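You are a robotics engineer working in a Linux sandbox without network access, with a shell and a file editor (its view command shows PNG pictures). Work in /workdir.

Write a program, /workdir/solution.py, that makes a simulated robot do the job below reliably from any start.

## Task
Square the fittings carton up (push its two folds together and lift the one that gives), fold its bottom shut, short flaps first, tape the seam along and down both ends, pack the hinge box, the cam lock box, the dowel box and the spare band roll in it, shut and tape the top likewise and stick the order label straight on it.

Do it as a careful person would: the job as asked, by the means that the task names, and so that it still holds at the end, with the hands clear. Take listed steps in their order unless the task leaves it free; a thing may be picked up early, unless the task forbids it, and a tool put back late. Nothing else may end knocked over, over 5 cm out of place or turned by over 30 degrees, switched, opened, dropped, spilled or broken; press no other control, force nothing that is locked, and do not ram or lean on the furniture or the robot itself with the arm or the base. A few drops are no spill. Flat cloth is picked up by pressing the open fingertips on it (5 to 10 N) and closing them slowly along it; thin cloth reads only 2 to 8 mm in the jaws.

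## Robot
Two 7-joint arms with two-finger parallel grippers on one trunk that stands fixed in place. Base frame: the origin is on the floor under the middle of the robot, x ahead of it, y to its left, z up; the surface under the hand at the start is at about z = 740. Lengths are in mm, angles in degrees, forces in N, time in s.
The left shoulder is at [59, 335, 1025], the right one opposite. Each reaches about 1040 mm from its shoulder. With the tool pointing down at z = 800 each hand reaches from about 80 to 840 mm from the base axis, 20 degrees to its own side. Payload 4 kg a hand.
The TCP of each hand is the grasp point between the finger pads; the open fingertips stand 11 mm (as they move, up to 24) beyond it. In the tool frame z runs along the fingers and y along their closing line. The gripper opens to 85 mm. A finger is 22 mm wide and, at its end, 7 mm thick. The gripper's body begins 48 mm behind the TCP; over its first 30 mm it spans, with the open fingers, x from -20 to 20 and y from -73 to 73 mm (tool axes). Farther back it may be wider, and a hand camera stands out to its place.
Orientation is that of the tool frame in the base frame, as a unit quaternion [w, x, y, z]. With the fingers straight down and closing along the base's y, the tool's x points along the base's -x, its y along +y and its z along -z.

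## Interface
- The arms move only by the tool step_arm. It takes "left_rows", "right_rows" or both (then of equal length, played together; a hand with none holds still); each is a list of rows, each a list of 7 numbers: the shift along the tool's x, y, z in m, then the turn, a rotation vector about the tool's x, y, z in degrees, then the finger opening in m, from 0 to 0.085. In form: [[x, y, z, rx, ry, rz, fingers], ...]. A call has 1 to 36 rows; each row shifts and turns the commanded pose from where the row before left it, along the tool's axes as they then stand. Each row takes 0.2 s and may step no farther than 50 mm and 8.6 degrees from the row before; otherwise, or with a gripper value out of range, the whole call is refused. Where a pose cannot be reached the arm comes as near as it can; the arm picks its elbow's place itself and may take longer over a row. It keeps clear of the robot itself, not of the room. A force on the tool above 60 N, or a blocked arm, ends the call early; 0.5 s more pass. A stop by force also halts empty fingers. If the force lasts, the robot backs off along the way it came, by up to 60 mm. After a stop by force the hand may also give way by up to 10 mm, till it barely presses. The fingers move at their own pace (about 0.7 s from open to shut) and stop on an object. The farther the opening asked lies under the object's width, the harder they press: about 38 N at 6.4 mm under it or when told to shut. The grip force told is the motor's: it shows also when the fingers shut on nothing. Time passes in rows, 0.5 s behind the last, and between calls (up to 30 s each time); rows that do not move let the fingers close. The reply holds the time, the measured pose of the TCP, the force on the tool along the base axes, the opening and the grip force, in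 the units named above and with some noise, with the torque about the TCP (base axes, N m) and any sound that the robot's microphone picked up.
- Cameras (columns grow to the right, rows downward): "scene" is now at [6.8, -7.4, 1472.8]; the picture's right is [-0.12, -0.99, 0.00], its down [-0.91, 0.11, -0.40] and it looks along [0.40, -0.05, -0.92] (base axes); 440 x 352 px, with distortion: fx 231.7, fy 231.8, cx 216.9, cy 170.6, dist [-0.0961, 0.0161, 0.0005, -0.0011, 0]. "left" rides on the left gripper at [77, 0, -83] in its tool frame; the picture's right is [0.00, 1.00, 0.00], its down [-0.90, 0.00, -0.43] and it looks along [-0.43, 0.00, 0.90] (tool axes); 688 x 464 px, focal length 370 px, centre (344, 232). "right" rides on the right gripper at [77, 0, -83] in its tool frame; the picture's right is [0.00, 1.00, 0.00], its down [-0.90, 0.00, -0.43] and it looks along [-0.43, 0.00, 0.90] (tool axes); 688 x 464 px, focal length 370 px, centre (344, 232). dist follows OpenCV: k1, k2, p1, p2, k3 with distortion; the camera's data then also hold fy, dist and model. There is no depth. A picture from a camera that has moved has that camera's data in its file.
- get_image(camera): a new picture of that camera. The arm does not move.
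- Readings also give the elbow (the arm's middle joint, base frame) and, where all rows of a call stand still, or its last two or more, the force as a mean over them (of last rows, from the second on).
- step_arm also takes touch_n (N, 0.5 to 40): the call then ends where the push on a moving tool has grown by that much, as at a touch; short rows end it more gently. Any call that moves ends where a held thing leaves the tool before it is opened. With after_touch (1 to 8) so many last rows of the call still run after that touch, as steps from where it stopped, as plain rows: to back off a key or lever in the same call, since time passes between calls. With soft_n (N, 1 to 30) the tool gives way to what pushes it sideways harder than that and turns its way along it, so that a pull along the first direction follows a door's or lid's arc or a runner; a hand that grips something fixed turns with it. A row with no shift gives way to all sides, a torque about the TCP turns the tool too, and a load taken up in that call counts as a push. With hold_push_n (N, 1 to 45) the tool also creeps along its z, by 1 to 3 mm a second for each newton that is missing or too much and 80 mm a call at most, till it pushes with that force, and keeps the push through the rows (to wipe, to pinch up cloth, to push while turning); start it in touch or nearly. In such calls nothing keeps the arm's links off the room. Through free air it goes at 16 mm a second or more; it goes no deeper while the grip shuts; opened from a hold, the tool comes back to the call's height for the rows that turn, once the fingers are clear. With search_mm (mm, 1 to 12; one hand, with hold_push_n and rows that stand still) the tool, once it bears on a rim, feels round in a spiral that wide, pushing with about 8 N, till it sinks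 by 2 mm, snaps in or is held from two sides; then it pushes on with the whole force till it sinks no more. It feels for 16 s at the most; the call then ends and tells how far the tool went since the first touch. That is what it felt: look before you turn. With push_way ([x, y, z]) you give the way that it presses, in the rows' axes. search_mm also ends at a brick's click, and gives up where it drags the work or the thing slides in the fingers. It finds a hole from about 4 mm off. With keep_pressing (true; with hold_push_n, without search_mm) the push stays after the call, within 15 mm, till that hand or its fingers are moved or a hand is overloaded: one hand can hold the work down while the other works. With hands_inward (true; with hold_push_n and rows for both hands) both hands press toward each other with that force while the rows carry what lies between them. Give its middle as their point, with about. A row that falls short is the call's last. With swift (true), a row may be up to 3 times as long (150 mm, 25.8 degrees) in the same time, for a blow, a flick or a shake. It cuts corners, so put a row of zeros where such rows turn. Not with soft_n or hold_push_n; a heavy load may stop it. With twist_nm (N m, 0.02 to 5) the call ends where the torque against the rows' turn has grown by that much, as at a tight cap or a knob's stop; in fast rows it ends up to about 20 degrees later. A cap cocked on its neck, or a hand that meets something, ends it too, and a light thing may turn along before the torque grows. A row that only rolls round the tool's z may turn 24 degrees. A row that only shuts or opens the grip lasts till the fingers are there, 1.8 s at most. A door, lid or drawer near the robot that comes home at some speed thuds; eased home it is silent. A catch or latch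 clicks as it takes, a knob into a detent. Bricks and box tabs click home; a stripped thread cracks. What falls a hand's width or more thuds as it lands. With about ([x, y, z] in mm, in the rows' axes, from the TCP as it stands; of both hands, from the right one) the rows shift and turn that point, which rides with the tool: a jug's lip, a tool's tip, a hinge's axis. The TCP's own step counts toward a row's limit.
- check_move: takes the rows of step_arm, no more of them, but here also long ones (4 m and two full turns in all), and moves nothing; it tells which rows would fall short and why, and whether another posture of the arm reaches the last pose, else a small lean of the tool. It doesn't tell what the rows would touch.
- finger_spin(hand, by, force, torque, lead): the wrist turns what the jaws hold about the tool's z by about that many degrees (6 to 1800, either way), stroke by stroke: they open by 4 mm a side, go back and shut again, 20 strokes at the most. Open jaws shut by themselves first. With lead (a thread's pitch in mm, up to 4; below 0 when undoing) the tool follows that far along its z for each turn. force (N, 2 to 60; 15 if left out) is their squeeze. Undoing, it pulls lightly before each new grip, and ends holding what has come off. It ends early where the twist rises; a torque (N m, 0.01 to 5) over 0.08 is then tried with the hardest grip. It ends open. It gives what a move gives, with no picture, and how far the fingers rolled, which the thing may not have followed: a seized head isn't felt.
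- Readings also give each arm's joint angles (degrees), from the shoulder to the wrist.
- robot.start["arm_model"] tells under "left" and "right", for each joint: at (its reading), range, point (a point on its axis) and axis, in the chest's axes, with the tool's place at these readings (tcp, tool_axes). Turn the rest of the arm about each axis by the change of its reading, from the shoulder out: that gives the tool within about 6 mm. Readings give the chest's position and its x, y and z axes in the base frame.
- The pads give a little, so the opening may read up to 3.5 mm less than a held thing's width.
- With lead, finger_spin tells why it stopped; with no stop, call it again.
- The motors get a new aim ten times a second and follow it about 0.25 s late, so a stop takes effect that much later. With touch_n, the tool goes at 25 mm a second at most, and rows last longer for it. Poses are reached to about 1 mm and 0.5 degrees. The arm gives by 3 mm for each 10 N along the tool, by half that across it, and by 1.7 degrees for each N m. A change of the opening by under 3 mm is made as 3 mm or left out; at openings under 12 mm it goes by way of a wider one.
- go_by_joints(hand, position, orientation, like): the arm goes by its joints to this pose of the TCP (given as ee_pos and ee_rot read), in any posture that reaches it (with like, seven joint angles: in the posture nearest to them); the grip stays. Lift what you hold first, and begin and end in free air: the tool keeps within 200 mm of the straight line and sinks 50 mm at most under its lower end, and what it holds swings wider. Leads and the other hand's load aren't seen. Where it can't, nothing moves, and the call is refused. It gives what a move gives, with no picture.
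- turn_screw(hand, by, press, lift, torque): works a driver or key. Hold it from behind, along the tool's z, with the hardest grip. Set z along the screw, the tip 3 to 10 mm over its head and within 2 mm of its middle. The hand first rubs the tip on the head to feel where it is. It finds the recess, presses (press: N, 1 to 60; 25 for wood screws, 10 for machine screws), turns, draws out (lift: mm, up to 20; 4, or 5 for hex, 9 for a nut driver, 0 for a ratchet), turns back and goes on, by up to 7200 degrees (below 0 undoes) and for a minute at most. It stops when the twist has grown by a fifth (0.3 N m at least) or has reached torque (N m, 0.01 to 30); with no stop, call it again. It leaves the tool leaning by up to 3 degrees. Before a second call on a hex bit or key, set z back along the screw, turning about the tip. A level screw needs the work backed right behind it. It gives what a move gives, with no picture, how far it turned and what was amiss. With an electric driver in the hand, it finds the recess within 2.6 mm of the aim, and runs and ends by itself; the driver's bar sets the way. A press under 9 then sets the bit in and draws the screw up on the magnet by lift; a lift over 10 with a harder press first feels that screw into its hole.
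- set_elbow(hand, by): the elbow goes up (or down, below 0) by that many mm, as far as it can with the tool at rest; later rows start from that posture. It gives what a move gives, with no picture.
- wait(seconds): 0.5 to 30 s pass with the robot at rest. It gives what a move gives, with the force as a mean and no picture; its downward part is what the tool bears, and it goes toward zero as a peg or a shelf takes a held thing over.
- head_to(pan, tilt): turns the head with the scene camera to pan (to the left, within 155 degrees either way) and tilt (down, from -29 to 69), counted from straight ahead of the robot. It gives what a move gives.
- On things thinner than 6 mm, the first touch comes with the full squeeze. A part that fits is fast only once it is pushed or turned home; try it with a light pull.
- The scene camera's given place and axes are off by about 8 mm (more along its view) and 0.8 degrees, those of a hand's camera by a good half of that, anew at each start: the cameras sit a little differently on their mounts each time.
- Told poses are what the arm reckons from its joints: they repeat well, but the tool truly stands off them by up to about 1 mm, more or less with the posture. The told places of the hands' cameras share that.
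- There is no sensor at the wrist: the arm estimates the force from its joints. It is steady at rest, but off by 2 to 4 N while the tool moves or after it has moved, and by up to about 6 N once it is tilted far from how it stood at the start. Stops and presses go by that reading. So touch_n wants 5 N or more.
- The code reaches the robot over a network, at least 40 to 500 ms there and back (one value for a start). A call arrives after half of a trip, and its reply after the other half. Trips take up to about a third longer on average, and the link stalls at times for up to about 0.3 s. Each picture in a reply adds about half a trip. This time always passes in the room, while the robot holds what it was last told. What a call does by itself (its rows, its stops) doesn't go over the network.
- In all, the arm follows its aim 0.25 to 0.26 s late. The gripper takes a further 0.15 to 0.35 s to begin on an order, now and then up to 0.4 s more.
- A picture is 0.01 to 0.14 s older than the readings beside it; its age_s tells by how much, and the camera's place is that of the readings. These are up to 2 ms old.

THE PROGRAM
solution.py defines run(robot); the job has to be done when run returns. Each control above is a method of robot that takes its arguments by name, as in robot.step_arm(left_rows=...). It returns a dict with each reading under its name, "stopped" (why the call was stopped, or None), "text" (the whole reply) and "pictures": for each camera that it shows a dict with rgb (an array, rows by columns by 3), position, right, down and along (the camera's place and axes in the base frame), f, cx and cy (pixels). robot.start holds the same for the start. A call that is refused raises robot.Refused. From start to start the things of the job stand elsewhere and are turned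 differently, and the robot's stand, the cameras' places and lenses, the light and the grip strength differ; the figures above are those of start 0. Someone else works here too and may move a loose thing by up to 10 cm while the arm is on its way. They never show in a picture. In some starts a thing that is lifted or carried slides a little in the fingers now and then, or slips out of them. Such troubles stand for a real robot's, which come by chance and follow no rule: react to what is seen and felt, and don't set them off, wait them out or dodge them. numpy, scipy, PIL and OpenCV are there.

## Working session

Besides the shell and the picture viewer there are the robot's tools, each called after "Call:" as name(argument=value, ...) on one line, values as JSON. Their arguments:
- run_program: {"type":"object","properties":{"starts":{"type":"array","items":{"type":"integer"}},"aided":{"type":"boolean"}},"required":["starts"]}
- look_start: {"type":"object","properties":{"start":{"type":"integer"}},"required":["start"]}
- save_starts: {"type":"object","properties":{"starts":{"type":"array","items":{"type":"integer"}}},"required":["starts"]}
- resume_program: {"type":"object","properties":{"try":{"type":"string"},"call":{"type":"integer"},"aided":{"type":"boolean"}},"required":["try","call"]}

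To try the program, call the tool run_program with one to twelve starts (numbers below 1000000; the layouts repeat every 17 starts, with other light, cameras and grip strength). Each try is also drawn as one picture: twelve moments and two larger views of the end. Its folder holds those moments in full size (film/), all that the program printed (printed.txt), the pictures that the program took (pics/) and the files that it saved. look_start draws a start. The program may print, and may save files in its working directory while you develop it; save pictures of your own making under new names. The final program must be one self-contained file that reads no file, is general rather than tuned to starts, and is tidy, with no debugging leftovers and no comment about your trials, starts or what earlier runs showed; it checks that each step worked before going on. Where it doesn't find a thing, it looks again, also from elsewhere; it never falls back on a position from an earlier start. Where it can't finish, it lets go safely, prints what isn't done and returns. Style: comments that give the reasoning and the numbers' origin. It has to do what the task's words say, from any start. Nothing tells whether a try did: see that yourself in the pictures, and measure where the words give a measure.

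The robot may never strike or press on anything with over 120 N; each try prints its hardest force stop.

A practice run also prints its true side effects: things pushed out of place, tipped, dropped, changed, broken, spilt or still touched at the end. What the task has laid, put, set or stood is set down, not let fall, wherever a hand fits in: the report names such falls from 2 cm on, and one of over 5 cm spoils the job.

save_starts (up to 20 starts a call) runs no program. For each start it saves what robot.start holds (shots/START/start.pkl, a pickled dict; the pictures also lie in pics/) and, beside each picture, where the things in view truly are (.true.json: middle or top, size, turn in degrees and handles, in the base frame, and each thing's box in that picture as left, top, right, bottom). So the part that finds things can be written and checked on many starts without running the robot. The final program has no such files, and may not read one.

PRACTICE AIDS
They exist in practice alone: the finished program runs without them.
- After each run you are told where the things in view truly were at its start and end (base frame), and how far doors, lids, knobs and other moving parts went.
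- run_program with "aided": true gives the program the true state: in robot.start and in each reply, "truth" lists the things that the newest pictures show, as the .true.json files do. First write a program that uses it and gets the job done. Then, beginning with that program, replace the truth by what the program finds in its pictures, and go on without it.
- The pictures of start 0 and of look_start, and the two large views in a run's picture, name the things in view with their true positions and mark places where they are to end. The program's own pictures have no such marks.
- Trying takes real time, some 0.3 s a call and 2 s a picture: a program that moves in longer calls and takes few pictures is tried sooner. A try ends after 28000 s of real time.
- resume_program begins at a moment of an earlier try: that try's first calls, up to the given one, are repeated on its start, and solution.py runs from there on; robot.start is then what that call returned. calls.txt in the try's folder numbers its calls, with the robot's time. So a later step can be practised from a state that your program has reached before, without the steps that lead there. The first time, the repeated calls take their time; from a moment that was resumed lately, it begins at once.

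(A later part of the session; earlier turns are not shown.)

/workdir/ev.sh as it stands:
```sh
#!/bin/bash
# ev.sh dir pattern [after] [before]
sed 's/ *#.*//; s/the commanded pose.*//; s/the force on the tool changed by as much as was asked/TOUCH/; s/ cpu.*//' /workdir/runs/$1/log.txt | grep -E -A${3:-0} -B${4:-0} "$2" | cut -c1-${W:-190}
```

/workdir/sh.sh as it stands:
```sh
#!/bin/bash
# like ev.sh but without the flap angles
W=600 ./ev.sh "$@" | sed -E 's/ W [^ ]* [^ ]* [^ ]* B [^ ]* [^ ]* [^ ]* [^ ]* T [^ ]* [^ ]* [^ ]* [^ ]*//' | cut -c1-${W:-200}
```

```bash
cd /workdir && grep -n "slipped\|left the tool" runs/054_start2/log.txt | head; tail -80 runs/054_start2/log.txt | cut -c1-260
```

```text
113:121 carry:1182  l[646 271 871] e[0 0 0] F[-0 -1 1] g60/0 r[592 49 869] e[0 0 0] F[-1 4 2] g59/0 | 604,86,864 y-15 t90 W 90 90 89 B 74 78 0 0 T . . 0 0 STOP stopped in row 4 (right hand): the held thing left the tool; the commanded pose is now the measured one # t279 [-32 50 -29 89 -32 42 -28] [2 49 -26 95 120 -24 -68]
147:157 take_gun:1335 SLIPPED stopped in row 10 (right hand): the held thing left the tool; the commanded pose is now the measured one
148:!! Trying to tape the bottom: the tape gun slipped out of the fingers.
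  see hinge  True l+r+s sh [93] [677 416 740] y0.2   moved [0 0] -0 err [-1 1] 0.2 cpu 0.0
  see cam lo True l+r+s sh [90] [791 460 740] y-68.2   moved [0 0] 0 err [-0 0] -0.2 cpu 0.0
  see dowel  True l+r+s sh [63 63 30 19 63 22 17 37 9 47] [607 518 740] y-56.6   moved [0 0] -0 err [-4 6] 0.4 cpu 0.6
  see spare  True l+r+s sh [92] [491 397 740] y15.8   moved [0 0] 3 err [-2 2] -8.2 cpu 0.0
  see order  True l+r+s sh [90] [582 -328 815] y-0.6   moved [0 -0] -0 err [-2 0] 0.4 cpu 0.1
241 find:949  l[604 206 1082] e[-1 -0 -1] F[-1 0 0] g85/0 r[605 -101 1084] e[0 1 0] F[0 2 2] g85/0 | 598,84,864 y-15 t90 W 90 90 89 B 87 87 52 52 T . . . 0  # t528 [-31 29 -67 86 37 58 -42] [-17 46 -89 80 -113 -79 112]
  see tape g False l+r+s sh [23 23 8 17 11 11 20 6 22 34 18 26]   cpu 3.0
245 find:949  l[776 316 1082] e[1 -0 -1] F[-1 0 0] g85/0 r[775 -213 1082] e[0 -1 -1] F[-0 4 2] g85/0 | 598,84,864 y-15 t90 W . 90 89 B 87 87 52 52 T . . . 0  # t534 [-22 50 -61 47 43 73 -20] [-14 58 -85 46 -109 -82 144]
  see tape g False l+r+s sh [17 25 19 10 18 16 7 12 36 35 30 40]   cpu 2.9
249 find:949  l[494 316 1083] e[-0 -0 0] F[-0 1 1] g85/0 r[494 -211 1084] e[-1 1 0] F[-0 3 1] g85/0 | 598,84,864 y-15 t90 W 90 . 89 B 87 87 52 52 T 0 . . 0  # t540 [-79 22 -96 104 24 52 -25] [-48 41 -109 103 -121 -74 110]
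  see tape g False l+r+s sh [26 23 11 9 24 13 10 12 12 26 20 30]   cpu 2.7
253 find:949  l[634 405 1083] e[0 -1 0] F[-3 -0 1] g85/0 r[635 -302 1083] e[1 0 0] F[-2 3 2] g85/0 | 598,84,864 y-15 t90 W 90 90 89 B 87 87 52 52 T . . . 0  # t547 [-54 37 -73 79 35 62 -18] [-43 52 -98 82 -115 -78 133]
  see tape g False l+r+s sh [20 29 17 14 20 10 19 16 32 27 30 14]   cpu 2.9
257 find:949  l[603 206 1084] e[-1 0 1] F[-1 -1 0] g85/0 r[604 -102 1083] e[-1 0 -0] F[1 2 0] g85/0 | 598,84,864 y-15 t90 W 90 90 89 B 87 87 52 52 T . . . 0  # t553 [-31 28 -67 86 36 57 -42] [-17 46 -89 80 -114 -78 112]
  see tape g False l+r+s sh [24 9 22 16 13 13 20 8 23 31 18 23]   cpu 3.1
261 find:949  l[774 316 1083] e[0 0 -0] F[-2 0 2] g85/0 r[773 -213 1084] e[-1 -1 1] F[-0 2 1] g85/0 | 598,84,864 y-15 t90 W . 90 89 B 87 87 52 52 T . . . 0  # t559 [-22 49 -60 48 42 72 -20] [-14 58 -85 46 -109 -83 143]
  see tape g False l+r+s sh [17 25 21 7 15 19 9 11 35 32 25 36]   cpu 2.9
265 find:949  l[494 315 1083] e[0 -1 -0] F[-2 2 1] g85/0 r[494 -212 1084] e[-0 0 1] F[-1 2 0] g85/0 | 598,84,864 y-15 t90 W 90 . 89 B 87 87 52 52 T 0 . . 0  # t565 [-79 21 -95 104 24 52 -24] [-48 41 -108 103 -122 -74 110]
  see tape g False l+r+s sh [26 24 14 6 24 13 11 14 14 30 17 30]   cpu 2.8
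!! Trying to tape the bottom: the tape gun is not in sight.
269 let_go:2062  r[479 -216 1115] e[0 0 0] F[-0 3 -1] g85/0 | 598,84,864 y-15 t90 W 90 90 89 B 87 87 52 52 T 0 . . 0  # t570 [-51 39 -113 100 -125 -78 112]
270 let_go:2062  l[479 321 1115] e[0 1 1] F[-1 -1 -2] g85/0 | 598,84,864 y-15 t90 W 90 . 89 B 87 87 52 52 T 0 . . 0  # t572 [-87 21 -104 101 22 58 -23]
271 let_go:2063  l[500 386 1080] e[0 0 0] F[-3 1 1] g85/0 | 598,84,864 y-15 t90 W 90 . 89 B 87 87 52 52 T 0 . . 0  # t574 [-72 22 -85 97 29 62 -18]
272 let_go:2066  r[501 -334 1080] e[1 0 0] F[-0 2 0] g85/0 | 598,84,864 y-15 t90 W 90 . 89 B 87 87 52 52 T 0 . . 0  # t577 [-56 46 -110 98 -121 -86 127]
273 find:949  l[634 408 1083] e[-0 2 -0] F[-4 -2 0] g85/0 r[634 -302 1083] e[-0 0 -0] F[-1 3 2] g85/0 | 598,84,864 y-15 t90 W 90 90 89 B 87 87 52 52 T . . . 0  # t580 [-54 38 -74 78 36 63 -18] [-43 53 -100 82 -113 -80 132]
  see carton True l+r+s sh [78 15 17 29 16 32 28 15 6 68] [615 158 864] y-15.0 form 4 [-0 76 83 54 50] moved [0 -0] -0 err [-2 0] 0.0 cpu 2.9
  see tape g False l+r+s sh [27 29 17 15 19 12 21 17 31 27 29 16]   cpu 3.0
  see hinge  True l+r+s sh [93] [677 416 740] y0.2   moved [-0 -0] -0 err [-1 1] 0.2 cpu 0.0
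  see cam lo True l+r+s sh [90] [791 460 740] y-68.3   moved [-0 -0] -0 err [-0 0] -0.3 cpu 0.0
  see dowel  True l+r+s sh [65 65 30 65 19 24 32 28 19 49] [607 517 740] y-56.8   moved [0 -0] -0 err [-4 5] 0.2 cpu 0.6
  see spare  True l+r+s sh [94] [491 396 740] y29.7   moved [0 -0] 14 err [-2 1] 5.7 cpu 0.0
  see order  True l+r+s sh [90] [582 -328 815] y-0.6   moved [-0 -0] 0 err [-2 -0] 0.4 cpu 0.1
277 find:949  l[604 205 1083] e[0 -1 0] F[-4 0 0] g85/0 r[604 -102 1084] e[-0 -0 1] F[-0 2 1] g85/0 | 598,84,864 y-15 t90 W 90 90 89 B 87 87 52 52 T . . . 0  # t590 [-31 29 -68 86 38 58 -43] [-17 47 -91 80 -112 -80 111]
  see tape g False l+r+s sh [23 16 10 25 12 11 20 8 22 33 19 24]   cpu 2.9
281 find:949  l[774 317 1083] e[-1 1 -0] F[-1 -0 -0] g85/0 r[775 -212 1083] e[0 -0 -0] F[-1 1 2] g85/0 | 598,84,864 y-15 t90 W . 90 89 B 87 87 52 52 T . . . 0  # t596 [-23 49 -60 48 42 72 -20] [-14 58 -86 46 -108 -83 144]
  see tape g False l+r+s sh [16 25 18 10 15 19 9 12 35 32 29 37]   cpu 2.8
285 find:949  l[494 315 1083] e[0 -1 -0] F[-2 2 -1] g85/0 r[494 -211 1084] e[-0 1 1] F[-1 3 0] g85/0 | 598,84,864 y-15 t90 W 90 . 89 B 87 87 52 52 T 0 . . 0  # t602 [-78 22 -96 104 25 52 -26] [-47 42 -110 103 -120 -75 110]
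  see tape g False l+r+s sh [29 23 20 8 24 14 13 10 14 14 23 28]   cpu 2.9
289 find:949  l[634 407 1084] e[-0 1 1] F[-1 1 0] g85/0 r[634 -302 1083] e[-0 0 -0] F[0 2 2] g85/0 | 598,84,864 y-15 t90 W 90 90 89 B 87 87 52 52 T . . . 0  # t608 [-54 37 -73 79 35 62 -18] [-43 53 -100 82 -114 -79 132]
  see tape g False l+r+s sh [27 16 14 32 20 12 20 16 30 29 27 28]   cpu 2.4
293 find:949  l[604 206 1083] e[-0 -0 0] F[-1 1 -2] g85/0 r[605 -102 1084] e[1 -1 1] F[-1 2 2] g85/0 | 598,84,864 y-15 t90 W 90 90 89 B 87 87 52 52 T . . . 0  # t614 [-31 29 -68 86 38 58 -43] [-17 48 -91 80 -112 -80 111]
  see tape g False l+r+s sh [25 10 23 16 12 11 20 8 20 33 18 21]   cpu 3.2
297 find:949  l[774 316 1082] e[-0 -0 -1] F[-2 -2 0] g85/0 r[774 -212 1083] e[-1 0 -0] F[-1 2 1] g85/0 | 598,84,864 y-15 t90 W . 90 89 B 87 87 52 52 T . . . 0  # t620 [-22 50 -61 47 42 73 -20] [-14 58 -86 46 -108 -83 144]
  see tape g False l+r+s sh [16 22 21 9 16 16 10 23 41 39 23 30]   cpu 2.8
301 find:949  l[494 316 1083] e[-0 -0 -0] F[-1 0 -2] g85/0 r[494 -211 1084] e[0 1 0] F[-1 3 0] g85/0 | 598,84,864 y-15 t90 W 90 . 89 B 87 87 52 52 T 0 . . 0  # t626 [-78 22 -96 104 25 52 -25] [-47 42 -110 103 -120 -75 109]
  see tape g False l+r+s sh [27 24 12 20 25 13 11 12 12 25 25 29]   cpu 3.0
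!! Trying to tape the bottom: the tape gun is not in sight.
305 let_go:2062  r[479 -216 1114] e[-0 0 -0] F[-2 4 1] g85/0 | 598,84,864 y-15 t90 W 90 90 89 B 87 87 52 52 T 0 . . 0  # t632 [-50 40 -114 101 -123 -79 111]
306 let_go:2062  l[480 321 1115] e[1 0 1] F[-1 0 -1] g85/0 | 598,84,864 y-15 t90 W 90 . 89 B 87 87 52 52 T 0 . . 0  # t633 [-86 22 -104 101 23 58 -24]
307 let_go:2063  l[500 386 1081] e[0 0 1] F[-4 -2 0] g85/0 | 598,84,864 y-15 t90 W 90 . 89 B 87 87 52 52 T 0 . . 0  # t636 [-72 23 -86 97 30 63 -19]
308 let_go:2066  r[500 -333 1080] e[-0 1 0] F[-0 3 2] g85/0 | 598,84,864 y-15 t90 W 90 . 89 B 87 87 52 52 T 0 . . 0  # t638 [-56 47 -111 98 -120 -87 126]
309 find:949  l[634 406 1082] e[-0 0 -1] F[-1 0 -0] g85/0 r[634 -302 1083] e[-1 -0 -0] F[-0 2 0] g85/0 | 598,84,864 y-15 t90 W 90 90 89 B 87 87 52 52 T . . . 0  # t641 [-54 38 -73 79 35 62 -18] [-43 54 -101 82 -112 -81 132]
  see carton True l+r+s sh [78 13 16 30 12 31 40 13 7 67] [615 158 864] y-15.0 form 4 [-1 76 83 54 50] moved [-0 0] -0 err [-2 0] -0.0 cpu 3.1
  see tape g False l+r+s sh [33 35 14 14 22 9 20 15 16 29 33 29]   cpu 2.7
  see hinge  True l+r+s sh [92] [677 416 740] y0.1   moved [-0 0] -0 err [-1 1] 0.1 cpu 0.0
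  see cam lo True l+r+s sh [90] [791 460 740] y-68.2   moved [-0 0] 0 err [-0 0] -0.2 cpu 0.0
  see dowel  True l+r+s sh [64 64 31 12 31 24 34 34 19 47] [606 518 740] y-56.6   moved [-0 0] 0 err [-5 6] 0.4 cpu 0.5
  see spare  True l+r+s sh [94] [491 397 740] y31.8   moved [-0 0] 2 err [-2 2] 7.8 cpu 0.0
  see order  True l+r+s sh [90] [582 -328 815] y-0.6   moved [0 0] -0 err [-2 0] 0.4 cpu 0.1
313 find:949  l[605 206 1085] e[1 -0 1] F[-1 2 -0] g85/0 r[604 -102 1084] e[-0 0 1] F[-0 3 0] g85/0 | 598,84,864 y-15 t90 W 90 90 89 B 87 87 52 52 T . . . 0  # t651 [-31 29 -68 86 38 58 -43] [-17 48 -92 80 -111 -80 111]
  see tape g False l+r+s sh [25 18 9 23 11 10 19 7 23 19 35 22]   cpu 3.2
317 find:949  l[775 316 1083] e[1 0 0] F[0 -1 0] g85/0 r[774 -212 1082] e[-0 0 -1] F[-2 3 1] g85/0 | 598,84,864 y-15 t90 W . 90 89 B 87 87 52 52 T . . . 0  # t657 [-22 50 -61 47 43 73 -20] [-14 59 -87 46 -107 -84 143]
  see tape g False l+r+s sh [25 12 24 20 17 20 7 20 31 32 28 30]   cpu 3.0
321 find:949  l[494 315 1083] e[-1 -1 -0] F[-0 -1 1] g85/0 r[494 -212 1083] e[-1 0 -0] F[-1 4 0] g85/0 | 598,84,864 y-15 t90 W 90 . 89 B 87 87 52 52 T 0 . . 0  # t663 [-78 22 -96 104 25 52 -26] [-46 44 -111 104 -119 -77 108]
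  see tape g False l+r+s sh [25 21 17 8 24 14 10 11 14 19 31 17]   cpu 3.0
325 find:949  l[634 406 1083] e[-0 0 -0] F[-2 0 0] g85/0 r[635 -302 1082] e[1 -0 -1] F[-1 2 1] g85/0 | 598,84,864 y-15 t90 W 90 90 89 B 87 87 52 52 T . . . 0  # t670 [-54 38 -74 79 36 62 -18] [-43 54 -102 82 -112 -81 131]
  see tape g False l+r+s sh [19 17 31 15 15 8 7 21 31 27 19 24]   cpu 2.9
329 find:949  l[605 206 1083] e[1 0 0] F[-1 1 -1] g85/0 r[605 -101 1084] e[1 1 1] F[-0 2 1] g85/0 | 598,84,864 y-15 t90 W 90 90 89 B 87 87 52 52 T . . . 0  # t676 [-31 29 -67 86 37 57 -42] [-16 48 -92 80 -111 -81 111]
  see tape g False l+r+s sh [25 17 9 23 12 11 20 6 22 33 23 19]   cpu 3.1
333 find:949  l[774 316 1082] e[-0 0 -1] F[-2 -0 -0] g85/0 r[774 -213 1083] e[-1 -1 -0] F[0 3 -0] g85/0 | 598,84,864 y-15 t90 W . 90 89 B 87 87 52 52 T . . . 0  # t682 [-23 49 -61 48 43 72 -20] [-14 59 -87 46 -107 -84 143]
  see tape g False l+r+s sh [17 20 24 9 19 18 8 11 29 30 25 35]   cpu 2.8
337 find:949  l[494 316 1084] e[-0 0 1] F[-0 1 -0] g85/0 r[494 -212 1082] e[0 0 -1] F[0 2 2] g85/0 | 598,84,864 y-15 t90 W 90 . 89 B 87 87 52 52 T 0 . . 0  # t688 [-79 21 -96 104 24 52 -25] [-46 43 -110 103 -119 -77 108]
  see tape g False l+r+s sh [29 22 18 11 24 14 11 14 12 21 28 14]   cpu 2.8
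!! Trying to tape the bottom: the tape gun is not in sight.
341 let_go:2062  l[479 321 1116] e[-0 -0 1] F[-2 0 0] g85/0 | 598,84,864 y-15 t90 W 90 . 89 B 87 87 52 52 T 0 . . 0  # t693 [-87 22 -104 101 23 58 -23]
342 let_go:2062  r[480 -217 1114] e[0 -1 1] F[1 2 2] g85/0 | 598,84,864 y-15 t90 W 90 . 89 B 87 87 52 52 T 0 . . 0  # t695 [-49 42 -115 100 -122 -81 111]
343 let_go:2063  l[501 386 1081] e[1 -0 1] F[-2 -0 2] g85/0 | 598,84,864 y-15 t90 W 90 . 89 B 87 87 52 52 T 0 . . 0  # t697 [-71 23 -86 97 30 63 -20]
344 let_go:2066  r[501 -334 1080] e[1 0 0] F[-1 3 2] g85/0 | 598,84,864 y-15 t90 W 90 . 89 B 87 87 52 52 T 0 . . 0  # t700 [-55 48 -112 98 -119 -89 125]
!! Not done: tape the bottom; turn it over; stand it upright; pack it and fold the short top flaps; fold the long top flaps; tape the top; stick the label on.
table 438 -544 648 [(np.float64(909.05), np.float64(-195.0)), (np.float64(844.55), np.float64(235.0))] {'scene': [-0.0, -0.3, -0.4, -0.0, -0.0, 0.2], 'left': [1.9, -2.4, -5.3, 0.2, 0.2, -0.1], 'right': [0.2, 2.4, 11.8, -0.2, -0.2, -0.0]}
```

```bash
cd /workdir && sed -n 138,165p runs/054_start2/log.txt | cut -c1-230; ls runs/054_start2 | sed -n 1,80p | tr '\n' ' '; ls runs/054_start2/film; ls runs/054_start2/pics | wc -l; cat m.py
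```

```text
  see tape g True r sh [96] [609 -171 740] y-6.7   moved [1 1] 0  cpu 0.0
150 take_gun:1324  r[608 -171 847] e[-1 0 -0] F[-0 2 -0] g50/0 | 603,82,864 y-15 t90 W 90 . 89 B 90 90 90 90 T 0 . . .  # t362 [-14 72 -82 73 -110 -88 116]
  see tape g True r sh [80] [608 -171 740] y-6.6   moved [-2 -0] 0 err [-2 1] 0.4 cpu 0.0
152 take_gun:1326  r[608 -171 777] e[-1 0 0] F[-0 2 1] g50/0 | 603,82,864 y-15 t90 W 90 . 89 B 90 90 90 90 T 0 . . .  # t366 [-14 77 -79 76 -105 -82 113]
153 take_gun:1327  r[608 -171 777] e[-1 -0 0] F[-1 2 -0] g22/43 | 603,82,864 y-15 t90 W 90 . 89 B 90 90 90 90 T 0 . . .  # t368 [-14 77 -79 76 -105 -82 113]
  fit slide [-0 -0 0] -0.0 [0.7 0.  2.1] 98.3 116
  -> gun_slide [0.7 0.  2.1]
  true gun: dx 1.2 z at centre 0.1 turn 0.2
156 take_gun:1334  r[608 -171 807] e[-1 0 0] F[-0 2 -4] g22/42 | 603,82,864 y-15 t90 W 90 . 89 B 90 90 90 90 T 0 . . .  # t370 [-14 75 -80 75 -108 -85 115]
157 take_gun:1335 SLIPPED stopped in row 10 (right hand): the held thing left the tool; the commanded pose is now the measured one
!! Trying to tape the bottom: the tape gun slipped out of the fingers.
158 let_go:2057  r[609 -170 1077] e[0 0 -1] F[0 1 -1] g12/0 | 603,82,864 y-15 t90 W 90 90 89 B 89 89 87 87 T 0 . 1 .  # t375 [-5 55 -83 44 -120 -110 130]
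159 let_go:2062  r[609 -170 1113] e[-0 -0 -0] F[-1 2 -2] g12/0 | 603,82,864 y-15 t90 W 90 90 89 B 89 89 87 87 T 0 . 1 .  # t376 [-1 52 -78 36 -123 -114 136]
160 let_go:2062  l[538 178 1091] e[-0 -1 -3] F[-1 0 -1] g55/0 | 598,84,864 y-15 t90 W 90 90 89 B 87 87 52 52 T 0 . . .  # t379 [-23 33 -73 78 38 81 148]
161 by_joints:384 J l[539 178 1094] e[0 0 -0] F[-1 -3 -0] g55/0 | 598,84,864 y-15 t90 W 90 90 89 B 87 87 52 52 T 0 . . .  # t380 [-24 44 -93 77 54 92 137]
162 let_go:2063  l[500 386 1080] e[0 0 -0] F[-0 0 -1] g55/0 | 598,84,864 y-15 t90 W 90 . 89 B 87 87 52 52 T 0 . . .  # t386 [-63 12 -64 97 12 58 -3]
163 let_go:2066  r[500 -334 1079] e[0 -0 -1] F[0 4 1] g12/0 | 598,84,864 y-15 t90 W 90 . 89 B 87 87 52 52 T 0 . . .  # t389 [-58 43 -107 98 -124 -82 130]
164 find:949  l[634 406 1084] e[-0 0 1] F[-2 0 -1] g85/0 r[634 -302 1083] e[0 -0 -0] F[0 2 1] g85/0 | 598,84,864 y-15 t90 W 90 90 89 B 87 87 52 52 T . . . .  # t392 [-49 30 -57 79 20 57 -7] [-44 50 -96 82 -117 -76 134]
  see carton True l+r+s sh [78 13 16 14 30 33 46 14 5 69] [615 158 864] y-14.9 form 4 [-0 76 83 54 50] moved [-7 0] -1 err [-2 0] 0.1 cpu 3.5
  see tape g False l+r+s sh [37 17 32 18 21 10 20 15 31 30 31 19]   cpu 2.9
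  see hinge  True l+r+s sh [92] [677 416 740] y0.2   moved [-1 -0] 0 err [-1 1] 0.2 cpu 0.0
  see cam lo True l+r+s sh [90] [791 460 740] y-68.3   moved [0 -0] 0 err [-0 0] -0.3 cpu 0.0
  see dowel  True l+r+s sh [63 63 31 17 35 22 29 29 11 47] [607 517 740] y-56.7   moved [-0 -0] -0 err [-4 5] 0.3 cpu 0.5
  see spare  True l+r+s sh [97] [491 397 740] y1.8   moved [0 1] 2 err [-2 2] -22.2 cpu 0.0
  see order  True l+r+s sh [87] [581 -328 815] y-0.6   moved [0 0] 0 err [-3 -0] 0.4 cpu 0.0
168 find:949  l[604 206 1083] e[-1 -0 0] F[-0 1 1] g85/0 r[605 -102 1084] e[1 -1 0] F[0 2 1] g85/0 | 598,84,864 y-15 t90 W 90 90 89 B 87 87 52 52 T . . . 0  # t402 [-24 23 -52 86 24 53 -33] [-17 45 -87 80 -116 -76 113]
  see tape g False l+r+s sh [26 17 9 23 13 9 18 8 21 32 23 18]   cpu 3.1
172 find:949  l[774 316 1082] e[0 -0 -2] F[-1 3 1] g85/0 r[774 -212 1082] e[-0 0 -1] F[0 2 2] g85/0 | 598,84,864 y-15 t90 W . 90 89 B 87 87 52 52 T . . . 0  # t408 [-19 46 -46 48 30 70 -15] [-14 57 -82 46 -112 -82 144]
calls.txt film film.png log.txt o006_car.jpg o012_fit.jpg o018_tap.jpg o021_spa.jpg o023_spa.jpg o036_hin.jpg o038_hin.jpg o052_car.jpg o056_car.jpg o074_car.jpg o078_car.jpg o081_car.jpg o090_car.jpg o101_car.jpg o104_car.jpg o114_car.jpg o117_car.jpg o130_car.jpg o145_car.jpg o149_tap.jpg o151_tap.jpg o154_fit.jpg o167_car.jpg o167_tap_NO.jpg o171_tap_NO.jpg o175_tap_NO.jpg o180_tap_NO.jpg o184_tap_NO.jpg o188_tap_NO.jpg o192_tap_NO.jpg o196_tap_NO.jpg o204_car.jpg o204_tap_NO.jpg o208_tap_NO.jpg o212_tap_NO.jpg o216_tap_NO.jpg o220_tap_NO.jpg o224_tap_NO.jpg o228_tap_NO.jpg o232_tap_NO.jpg o240_car.jpg o240_tap_NO.jpg o244_tap_NO.jpg o248_tap_NO.jpg o252_tap_NO.jpg o256_tap_NO.jpg o260_tap_NO.jpg o264_tap_NO.jpg o268_tap_NO.jpg o276_car.jpg o276_tap_NO.jpg o280_tap_NO.jpg o284_tap_NO.jpg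 o288_tap_NO.jpg o292_tap_NO.jpg o296_tap_NO.jpg o300_tap_NO.jpg o304_tap_NO.jpg o312_car.jpg o312_tap_NO.jpg o316_tap_NO.jpg o320_tap_NO.jpg o324_tap_NO.jpg o328_tap_NO.jpg o332_tap_NO.jpg o336_tap_NO.jpg o340_tap_NO.jpg pics printed.txt solution.py state0.txt state141.txt state70.txt state86.txt state96.txt 00_0s.png
01_71s.png
02_174s.png
03_308s.png
04_437s.png
05_486s.png
06_548s.png
07_597s.png
08_621s.png
09_652s.png
10_677s.png
11_700s.png
340
#!/usr/bin/env python3
# montage: m.py out cols scale [r] files...
import sys
from PIL import Image, ImageDraw
out,cols,sc=sys.argv[1],int(sys.argv[2]),float(sys.argv[3])
fs=sys.argv[4:]; r=False
if fs[0]=='r': r=True; fs=fs[1:]
ims=[Image.open(f).convert('RGB') for f in fs]
if r: ims=[i.rotate(180) if 'scene' not in f else i for i,f in zip(ims,fs)]
w=int(max(i.width for i in ims)*sc); h=int(max(i.height for i in ims)*sc)
W=Image.new('RGB',(w*min(cols,len(ims)),h*((len(ims)+cols-1)//cols)))
for k,(i,f) in enumerate(zip(ims,fs)):
    s=min(w/i.width,h/i.height)
    j=i.resize((int(i.width*s),int(i.height*s)),Image.LANCZOS)
    ImageDraw.Draw(j).text((3,3),f.split('/')[-1][:-4] if cols<9 else '',fill=(255,255,0))
    W.paste(j,(w*(k%cols),h*(k//cols)))
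W.save('/workdir/v/'+out+'.png')
```

View /workdir/runs/054_start2/o276_tap_NO.jpg

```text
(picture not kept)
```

```bash
cd /workdir && cat vt.py; cat src/rec.py; for r in 050_start6 052_start6 053_start6 054_start2; do echo $r $(ls runs/$r/pics | wc -l) $(ls runs/$r/ | grep -c NO); done; ls runs/054_start2/pics | sed -n 100,130p | tr '\n' ' '; ls runs/053_start6/pics | tr '\n' ' ' | cut -c1-1500; head -5 runs/054_start2/calls.txt; nproc; df -h . | tail -1
```

```text
import os; os.environ['OMP_NUM_THREADS']='1'; os.environ['OPENBLAS_NUM_THREADS']='1'
import glob,json,time,sys,pickle,re
from ut import load,save
exec(''.join(open('/workdir/src/%s.py'%f).read() for f in ('core','eyes')))
class Still:
    class Refused(Exception): pass
    def __init__(s,n): s.start=pickle.load(open(f'/workdir/shots/{n%17}/start.pkl','rb'))
def put(b,f,opening=85):
    p=load(f); h=f.split('_')[-1][:-4]
    R=np.column_stack([-.903*p['down']-.43*p['along'],p['right'],-.43*p['down']+.903*p['along']]); R=matrix(rotvec(R)); P=p['position']-R@vec(77,0,-83)
    q=b.joints(h); p0,R0=b.pose(h); b.aim[h]=(p0,R0,85)
    for pose in b.route(h,(P,R))[1]: q,_=b.arm[h].follow(q,pose)
    x,y,z,w=Rotation.from_matrix(R).as_quat(); b.now.update({h+'_ee_pos':P,h+'_ee_rot':[w,x,y,z],h+'_joint angles':q,h+'_opening':opening})
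def mk(e,f): v=e.view(f.split('_')[-1][:-4],load(f)); v.file=f; return v
def show(v,solids,colour=None,s=1,reach=3,hidden=None):
    hidden=v.hidden if hidden is None else hidden
    im=cv2.resize(np.uint8(np.clip(v.rgb*140,0,255)),None,fx=s,fy=s,interpolation=cv2.INTER_CUBIC)
    im[cv2.resize(hidden,im.shape[1::-1])>0]//=2
    for q in solids: cv2.polylines(im,[cv2.convexHull(np.int32(((v.project(q)+.5)*s-.5)*8))],True,(0,255,255),1,cv2.LINE_AA,3)
    if colour:
        for p in v.edges(solids,colour,reach,hidden)[0][2]: cv2.circle(im,tuple(np.int32(((p+.5)*s-.5)*8)),8,(255,0,255),-1,cv2.LINE_AA,3)
    return im
def true_place(T,n):
    t=T[{GUN:'red tape gun'}.get(n,n)]; p=Place(*t['centre'],t['yaw'])
    if n==CARTON: return Place(*p.at(75),p.yaw)
    if n==GUN: return Place(*p.at(-42,-18.4),p.yaw)
    return p.but(yaw=p.yaw+90) if n==LABEL else p
def _to(self):
    body, eyes = self.body, self.eyes
    if not hasattr(self, 'n'):
        self.n = 1; NCALL[0] = 333
        eyes.note(CARTON, Place(564, 151, 864, -29)); del eyes.place[GUN]; eyes.stances[GUN] = list(GUNS)
        body.aim[RIGHT] = (*body.pose(RIGHT), 40); body.aim[LEFT] = (*body.pose(LEFT), 60)
        raise Trouble('resumed')
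    self.n += 1
    if self.n > 3:
        self.labelled = True; return
    swing(body, eyes, self.spot)
    box = hold_shut(body, eyes)
    take_gun(body, eyes)
    way = body.route(RIGHT, gun_pose(box, *TAPE_WAY[0]))[1]
    body.move(mm=48, deg=8.4, rest=0, right=way[:[1, 3, 5][self.n - 1]])
    del body.carrying[RIGHT]; body.grip(RIGHT, 40)
    raise Trouble('dropped on purpose')
Job.turn_over = _to
050_start6 522 48
052_start6 168 21
053_start6 190 29
054_start2 340 40
184_scene.png 195_left.json 195_left.png 196_right.json 196_right.png 197_scene.json 197_scene.png 199_left.json 199_left.png 200_right.json 200_right.png 201_scene.json 201_scene.png 203_left.json 203_left.png 204_right.json 204_right.png 205_scene.json 205_scene.png 208_left.json 208_left.png 209_right.json 209_right.png 210_scene.json 210_scene.png 212_left.json 212_left.png 213_right.json 213_right.png 214_scene.json 214_scene.png 389_left.json 389_left.png 390_right.json 390_right.png 391_scene.json 391_scene.png 402_left.json 402_left.png 403_right.json 403_right.png 404_scene.json 404_scene.png 406_left.json 406_left.png 407_right.json 407_right.png 408_scene.json 408_scene.png 414_left.json 414_left.png 415_right.json 415_right.png 416_scene.json 416_scene.png 419_scene.json 419_scene.png 430_left.json 430_left.png 431_right.json 431_right.png 432_scene.json 432_scene.png 436_right.json 436_right.png 438_right.json 438_right.png 441_right.json 441_right.png 442_scene.json 442_scene.png 453_left.json 453_left.png 454_right.json 454_right.png 455_scene.json 455_scene.png 457_left.json 457_left.png 458_right.json 458_right.png 459_scene.json 459_scene.png 461_left.json 461_left.png 462_right.json 462_right.png 463_scene.json 463_scene.png 465_left.json 465_left.png 466_right.json 466_right.png 467_scene.json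 467_scene.png 469_right.json 469_right.png 472_left.json 472_left.png 473_right.json 473_right.png 474_scene.json 474_scene.png 477_scene.json 477_scene.png 487_right.json 487_right.png 489_right.json 489_right.png 505_left.json 505_left.png 506_right.json 506_right.png 507_scene.json 507_scene.png 509_left.json 509_left.png 510_right.json 510_right.png 511_scene.json 511_scene.png 513_left.json 513_left.png 514_right.json 514_right.png 515_scene.json 515_scene.png 517_left.json 517_left.png 518_right.json 518_right.png 519_scene.json 519_scene.png 521_left.json 521_left.png 523_right.json 523_rig
1 1.2 s head_to
2 2.5 s step_arm
3 6.0 s go_by_joints
4 10.9 s go_by_joints
5 16.7 s step_arm
2
/dev/vda        252G  2.9G   79G   4% /
```

```bash
cd /workdir && W=210 ./sh.sh 054_start15 "^!!" 3 9 | head -60
```

```text
300 take_good:1535  l[719 391 970] e[-1 -0 0] F[1 -1 2] g85/0 | 698,160,790 y-90 t90
  see hinge  True l sh [52 10 6 14 35 9 12 10 11 62] [734 383 740] y-0.0   moved [-0 -9] -0 err [-2 -9] -0.0
302 take_good:1535  l[734 383 831] e[-0 0 0] F[0 0 1] g49/0 | 698,160,790 y-90 t90
  see hinge  True l sh [58 6 14 7 5 60 13 10 28 5] [732 391 740] y-0.1   moved [-2 8] -0 err [-4 -1] -0.1
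304 take_good:1535  l[719 390 970] e[-0 -0 -0] F[0 -1 0] g85/0 | 698,160,790 y-90 t90
305 take_good:1535  l[721 381 970] e[1 -1 -1] F[1 0 1] g85/0 | 698,160,790 y-90 t90
  see hinge  True l sh [62 9 17 7 7 52 11 9 6 32] [734 383 740] y-0.0   moved [0 -0] -0 err [-2 -9] -0.0
307 take_good:1535  l[734 384 831] e[-0 1 0] F[1 -2 2] g49/0 | 698,160,790 y-90 t90
308 take_good:1537  l[734 383 817] e[0 0 0] F[1 -1 5] g49/0 | 698,160,790 y-90 t90 STOP stopped in row 7 (left hand): TOUCH; 
!! Trying to pack it and fold the short top flaps: something is in the way.
309 let_go:2062  r[563 -23 1094] e[0 -0 1] F[-1 -1 1] g85/0 | 698,160,790 y-90 t90
310 let_go:2062  l[669 381 1058] e[-0 2 -1] F[1 0 2] g49/0 | 698,160,790 y-90 t90
311 let_go:2063  l[499 315 1080] e[-1 3 0] F[2 0 3] g49/0 | 698,160,790 y-90 t90
--
  see cam lo True l+r+s sh [58 58 16 5 22 54 10 21 21 53] [503 411 740] y0.0   moved [4 -1] 0 err [-1 0] 0.0
  see spare  True l+r+s sh [0 35 57 36 42 10 0] [609 425 740] y-87.8   moved [-118 13] -88 
== 7 pack it and fold the short top flaps call 330
331 pack:2025  r[571 -11 1031] e[-1 0 -1] F[2 -2 1] g85/0 | 698,160,790 y-90 t90
332 take_good:1535  l[722 394 970] e[1 -0 -0] F[0 -1 0] g85/0 | 698,160,790 y-90 t90
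  see hinge  True l sh [62 6 7 7 6 52 11 10 7 32] [734 403 740] y-0.0   moved [-1 8] 0 err [-2 11] -0.0
334 take_good:1535  l[735 403 831] e[0 0 0] F[1 -2 1] g61/0 | 698,160,790 y-90 t90
  see hinge  True l sh [57 39 5 6 6 48 9 33 27 7] [733 404 740] y0.0   moved [-1 0] 0 err [-3 12] 0.0
336 take_good:1537  l[735 402 795] e[0 0 0] F[2 -1 3] g61/0 | 698,160,790 y-90 t90 STOP stopped in row 11 (left hand): TOUCH; 
!! Trying to pack it and fold the short top flaps: something is in the way.
337 let_go:2062  r[564 -21 1094] e[-0 -1 1] F[-1 1 0] g85/0 | 698,160,790 y-90 t90
338 let_go:2062  l[671 395 1060] e[2 -1 1] F[2 -1 -0] g61/0 | 698,160,790 y-90 t90
339 let_go:2063  l[502 311 1082] e[2 -1 2] F[2 1 0] g61/0 | 698,160,790 y-90 t90
--
611 press_label:1737  r[651 203 874] e[-0 -1 0] F[0 -0 1] g0/34 | 638,234,790 y-15 t90
612 press_label:1737  r[599 221 874] e[-0 -1 -0] F[-1 -0 1] g0/35 | 638,234,790 y-15 t90
613 press_label:1738  r[625 193 971] e[0 -1 1] F[0 -0 -0] g0/35 | 638,234,790 y-15 t90
614 let_go:2062  l[488 312 1113] e[-0 0 0] F[0 -0 1] g16/0 | 638,234,790 y-15 t90
615 let_go:2057  r[625 194 971] e[-0 0 -0] F[1 -0 -0] g12/0 | 638,234,790 y-15 t90
616 let_go:2062  r[606 173 1084] e[-0 -0 -0] F[-0 -1 -2] g12/0 | 638,234,790 y-15 t90
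617 let_go:2063  l[500 312 1080] e[0 0 -0] F[0 0 2] g16/0 | 638,234,790 y-15 t90
618 let_go:2066  r[501 -408 1079] e[1 -0 -1] F[-2 -2 2] g12/0 | 638,234,790 y-15 t90
619 by_joints:384 J r[500 -408 1079] e[-0 -0 -1] F[-0 -2 1] g12/0 | 638,234,790 y-15 t90
!! The carton is packed, taped and labelled.
table 434 -688 496 [(np.float64(913.0999999999999), np.float64(-293.0)), (np.float64(870.0999999999999), np.float64(137.0))] {'scene': [-3.5, -0.4, -1.0, 0.0, -0.6, -0.1], 'left': [6.5, 0.8, -5.6, 0.4, 0.3, 0.4
```

```bash
cd /workdir && ls runs/054_start15/o3[0-6]* | tr '\n' ' '; W=200 ./sh.sh 054_start15 "^== 7" 45 0 | grep "see" | cut -c1-150 | head -40; ./m.py a 3 .6 $(ls runs/054_start15/o3[0-4]*hin*.jpg | head -6)
```

```text
runs/054_start15/o301_hin.jpg runs/054_start15/o303_hin.jpg runs/054_start15/o306_hin.jpg runs/054_start15/o318_cam_NO.jpg runs/054_start15/o318_car.jpg runs/054_start15/o318_spa_NO.jpg runs/054_start15/o322_cam_NO.jpg runs/054_start15/o322_spa_NO.jpg runs/054_start15/o326_cam_NO.jpg runs/054_start15/o326_spa_NO.jpg runs/054_start15/o333_hin.jpg runs/054_start15/o335_hin.jpg runs/054_start15/o344_cam_NO.jpg runs/054_start15/o344_car.jpg runs/054_start15/o344_hin_NO.jpg runs/054_start15/o344_spa_NO.jpg runs/054_start15/o348_cam_NO.jpg runs/054_start15/o348_spa_NO.jpg runs/054_start15/o352_cam_NO.jpg runs/054_start15/o352_spa_NO.jpg runs/054_start15/o360_hin.jpg runs/054_start15/o362_hin_NO.jpg runs/054_start15/o365_hin.jpg   see hinge  True l sh [52 10 6 14 35 9 12 10 11 62] [734 383 740] y-0.0   moved [-0 -9] -0 err [-2 -9] -0.0
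  see hinge  True l sh [58 6 14 7 5 60 13 10 28 5] [732 391 740] y-0.1   moved [-2 8] -0 err [-4 -1] -0.1
  see hinge  True l sh [62 9 17 7 7 52 11 9 6 32] [734 383 740] y-0.0   moved [0 -0] -0 err [-2 -9] -0.0
  see carton True l+r+s sh [82 49 6 18 22 33 42 82 53 8] [620 162 790] y-89.9 form 7 [0 -1 0 0 -1] moved [2 2] 0 err [-1 2] 0.1
  see tape g True l+r+s sh [73] [617 -351 740] y1.1   moved [3 -1] -0 err [1 1] 0.1
  see hinge  True l+r+s sh [53 46 9 14 10 46 10 12 5 12] [736 395 740] y-0.1   moved [2 12] -0 err [-0 3] -0.1
  see cam lo False l+r+s sh [23 27 17 9 13 17 10 30 10 27] [499 412 740] y0.0   moved [0 0] 0 err [-5 1] 0.0
  see dowel  True l+r+s sh [86] [633 432 740] y0.4   moved [-1 0] 0 err [-1 0] 0.4
  see spare  False l+r+s sh [13 33 17 40 37 10 17] [726 412 740] y0.0   moved [0 0] 0 err [-6 1] 2.0
  see order  True l+r+s sh [65 5 65 24 4] [555 -515 815] y-341.2   moved [0 -0] 0 err [-0 -1] -0.2
  see cam lo False l+r+s sh [30 30 17 7 23 17 13 33 3 33] [499 412 740] y0.0   moved [0 0] 0 err [-5 1] 0.0
  see spare  False l+r+s sh [0 3 7 7 3 7 0] [726 412 740] y0.0   moved [0 0] 0 
  see cam lo False l+r+s sh [23 23 7 13 3 13 13 37 10 37] [499 412 740] y0.0   moved [0 0] 0 err [-5 1] 0.0
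  see spare  False l+r+s sh [0 3 7 7 3 3 0] [726 412 740] y0.0   moved [0 0] 0 
  see cam lo True l+r+s sh [58 58 16 5 22 54 10 21 21 53] [503 411 740] y0.0   moved [4 -1] 0 err [-1 0] 0.0
  see spare  True l+r+s sh [0 35 57 36 42 10 0] [609 425 740] y-87.8   moved [-118 13] -88 
  see hinge  True l sh [62 6 7 7 6 52 11 10 7 32] [734 403 740] y-0.0   moved [-1 8] 0 err [-2 11] -0.0
  see hinge  True l sh [57 39 5 6 6 48 9 33 27 7] [733 404 740] y0.0   moved [-1 0] 0 err [-3 12] 0.0
  see carton True l+r+s sh [80] [620 162 790] y-89.9 form 7 [0 -2 1 -0 -0] moved [-1 0] 0 err [-1 2] 0.1
  see tape g True l+r+s sh [73] [617 -351 740] y1.1   moved [-0 -0] 0 err [1 0] 0.1
  see hinge  False l+r+s sh [50 50 11 31 10 50 18 15 12 10] [734 403 740] y-0.0   moved [0 0] 0 err [-1 11] 3.0
  see cam lo False l+r+s sh [23 30 17 13 13 17 13 33 10 27] [503 411 740] y0.0   moved [0 0] 0 err [-1 0] 0.0
  see dowel  True l+r+s sh [82] [633 432 740] y0.3   moved [-0 0] -0 err [-1 0] 0.3
  see spare  False l+r+s sh [37 42 17 27 23 30 10] [609 425 740] y-87.8   moved [0 0] 0 err [-125 -12] -78.8
  see order  True l+r+s sh [67 5 67 26 4] [554 -515 815] y-341.3   moved [-0 -0] -0 err [-1 -1] -0.3
  see hinge  True l+r+s sh [67 23 7 7 3 40 20 13 23 17] [741 394 740] y-2.0   moved [7 -9] -2 err [6 2] 1.0
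  see cam lo False l+r+s sh [27 27 17 20 13 13 10 7 10 30] [503 411 740] y0.0   moved [0 0] 0 err [-1 0] 0.0
  see spare  False l+r+s sh [7 3 0 7 3 7 7] [609 425 740] y-87.8   moved [0 0] 0 err [-125 -12] -78.8
  see cam lo False l+r+s sh [23 23 17 7 13 20 13 10 10 30] [503 411 740] y0.0   moved [0 0] 0 err [-1 0] 0.0
  see spare  False l+r+s sh [7 3 0 17 7 7 7] [609 425 740] y-87.8   moved [0 0] 0 err [-125 -12] -78.8
  see cam lo True l+r+s sh [55 55 16 14 11 10 21 19 4 56] [502 409 740] y-0.1   moved [-0 -2] -0 err [-2 -2] -0.1
  see spare  True l+r+s sh [57 31 25 57 36 23 26] [609 425 740] y-87.4   moved [-0 -0] 0 err [-125 -12] -78.4
  see hinge  True l sh [54 52 42 14 12 53 54 10 21 17] [735 404 740] y-3.0   moved [-6 10] -1 err [-0 12] -0.0
  see hinge  False l sh [37 48 14 11 3 48 40 10 5 5] [735 404 740] y-3.0   moved [0 0] 0 err [-0 12] -0.0
  see hinge  True l sh [52 53 15 12 5 54 52 19 17 14] [734 397 740] y-2.9   moved [-1 -7] 0 err [-1 5] 0.1
  see carton True r+s sh [74] [620 163 790] y-89.9 form 7 [0 -1 1 -0 -1] moved [0 1] -0 
  see cam lo True l sh [42 100 31 12 8 66 8 12 12 44] [503 412 740] y0.1   moved [0 3] 0 err [-1 1] 0.1
  see cam lo True l sh [100] [503 413 740] y0.1   moved [0 0] -0 err [-1 2] 0.1
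  see carton True r+s sh [74] [610 171 790] y-89.0 form 7 [-0 -2 0 -1 -1] moved [-10 8] 1 
```

View /workdir/v/a.png

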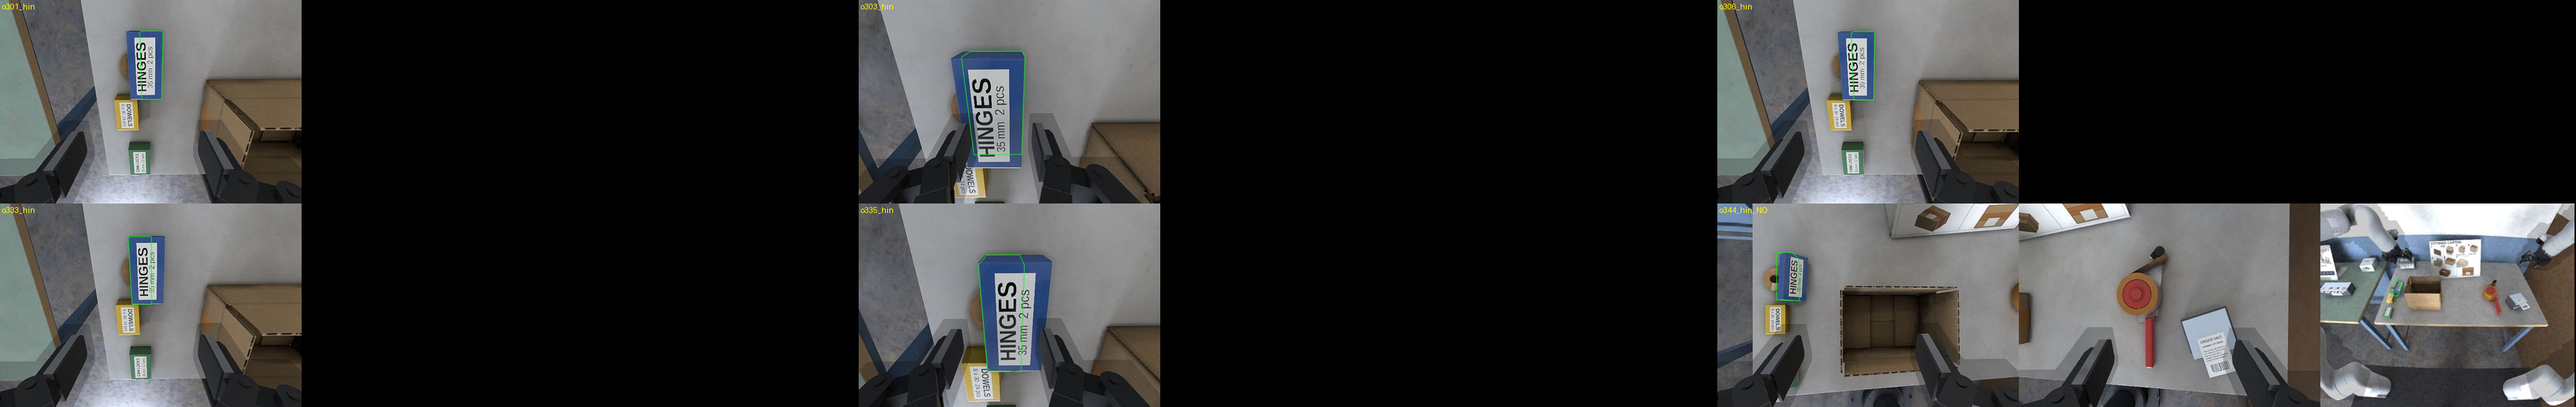

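```bash
cd /workdir
cat ut.py | head -40; grep -n "see tape" runs/050_start6/log.txt | sed -n 1,12p | cut -c1-120; ls runs/050_start6/pics/*.png | sed 's/.*\///' | tr '\n' ' ' | cut -c 700-1500; ./m.py a 3 .62 runs/053_start6/pics/{436,469,489,523}_right.png runs/054_start2/pics/{200,204}_right.png
```

```text
import json, numpy as np, cv2
from PIL import Image
def load(path):
    path=path.replace('.png','')
    d=json.load(open(path+'.json'))
    p={k:(np.array(v,float) if isinstance(v,list) else v) for k,v in d.items()}
    p['rgb']=np.array(Image.open(path+'.png').convert('RGB'))
    return p
def proj(p,P):
    d=np.asarray(P,float)-p['position']
    z=d@p['along']; x=d@p['right']/z; y=d@p['down']/z
    if 'dist' in p:
        k1,k2,p1,p2,k3=p['dist']; r=x*x+y*y; g=1+k1*r+k2*r*r+k3*r**3
        x,y=x*g+2*p1*x*y+p2*(r+2*x*x), y*g+p1*(r+2*y*y)+2*p2*x*y
    return np.stack([p['cx']+p['f']*x,p['cy']+p.get('fy',p['f'])*y],-1)
def ray(p,u,v):
    d=p['along']+p['right']*(u-p['cx'])/p['f']+p['down']*(v-p['cy'])/p['f']
    return d/np.linalg.norm(d)
def atz(p,u,v,z):
    d=ray(p,u,v); return p['position']+d*(z-p['position'][2])/d[2]
def tri(obs):
    A=np.zeros((3,3));b=np.zeros(3)
    for p,u,v in obs:
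        d=ray(p,u,v);M=np.eye(3)-np.outer(d,d);A+=M;b+=M@p['position']
    return np.linalg.solve(A,b)
def ortho(p,z,x0,x1,y0,y1,s=3,grid=10):
    # picture: up = +x, left = +y
    xs=np.arange(x1,x0,-1/s); ys=np.arange(y1,y0,-1/s)
    Yg,Xg=np.meshgrid(ys,xs)
    uv=proj(p,np.stack([Xg,Yg,np.full_like(Xg,z)],-1)).astype(np.float32)
    im=cv2.remap(p['rgb'],uv[...,0],uv[...,1],cv2.INTER_CUBIC)
    if grid:
        o=im.copy()
        for x in range(int(np.ceil(x0/grid))*grid,int(x1),grid):
            cv2.line(o,(0,int((x1-x)*s)),(im.shape[1],int((x1-x)*s)),(0,255,255),1)
        for y in range(int(np.ceil(y0/grid))*grid,int(y1),grid):
            cv2.line(o,(int((y1-y)*s),0),(int((y1-y)*s),im.shape[0]),(0,255,255),1)
        im=cv2.addWeighted(im,.8,o,.2,0)
        for x in range(int(np.ceil(x0/grid))*grid,int(x1),grid):
            cv2.putText(im,str(x),(0,int((x1-x)*s)),0,.35,(255,255,0))
13:  see tape g True l+r+s sh [67 7 38 9] [574 -196 740] y5.7    err [1 0] 0.7 cpu 1.1
20:  see tape g True r sh [88] [573 -196 740] y5.4   moved [-0 0] -0 err [1 0] 0.4 cpu 0.0
144:  see tape g True r sh [95] [574 -195 740] y5.3   moved [0 1] -0  cpu 0.0
146:  see tape g True r sh [84] [573 -196 740] y5.4   moved [-1 -1] 0 err [0 -0] 0.4 cpu 0.0
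204:  see tape g True l+r+s sh [70 70 9 4 1] [573 -195 740] y5.5   moved [-0 0] 0 err [0 -0] 0.5 cpu 1.0
241:  see tape g True r sh [92] [574 -194 740] y5.4   moved [0 0] -0  cpu 0.0
243:  see tape g True r sh [79] [573 -195 740] y5.5   moved [-0 -1] 0 err [0 -0] 0.5 cpu 0.0
262:  see tape g False l+r+s sh [0 45 34 35 38] [574 -194 740] y5.4   moved [0 0] 0  cpu 0.9
269:  see tape g False l+r+s sh [0 43 34 31 43] [574 -194 740] y5.4   moved [0 0] 0  cpu 1.0
272:  see tape g False l+r+s sh [0 42 40 42 29] [574 -194 740] y5.4   moved [0 0] 0  cpu 1.0
275:  see tape g False l+r+s sh [0 35 10 9 34] [574 -194 740] y5.4   moved [0 0] 0  cpu 0.9
291:  see tape g False r sh [0 30 10 4 21] [574 -194 740] y5.4   moved [0 0] 0  cpu 0.2
_right.png 192_scene.png 196_right.png 197_scene.png 235_right.png 236_scene.png 244_left.png 245_right.png 246_scene.png 248_left.png 249_right.png 250_scene.png 252_left.png 253_right.png 254_scene.png 257_left.png 258_right.png 259_scene.png 264_left.png 266_scene.png 267_left.png 269_left.png 270_right.png 271_scene.png 274_scene.png 283_left.png 284_right.png 285_scene.png 289_right.png 291_right.png 294_right.png 295_scene.png 307_left.png 308_right.png 309_scene.png 311_left.png 312_right.png 313_scene.png 315_left.png 316_right.png 317_scene.png 319_left.png 320_right.png 321_scene.png 325_left.png 326_scene.png 327_left.png 332_left.png 333_right.png 334_scene.png 338_right.png 345_left.png 346_right.png 347_scene.png 349_left.png 350_right.png 351_scene.png 353_left.png 354_right.
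```

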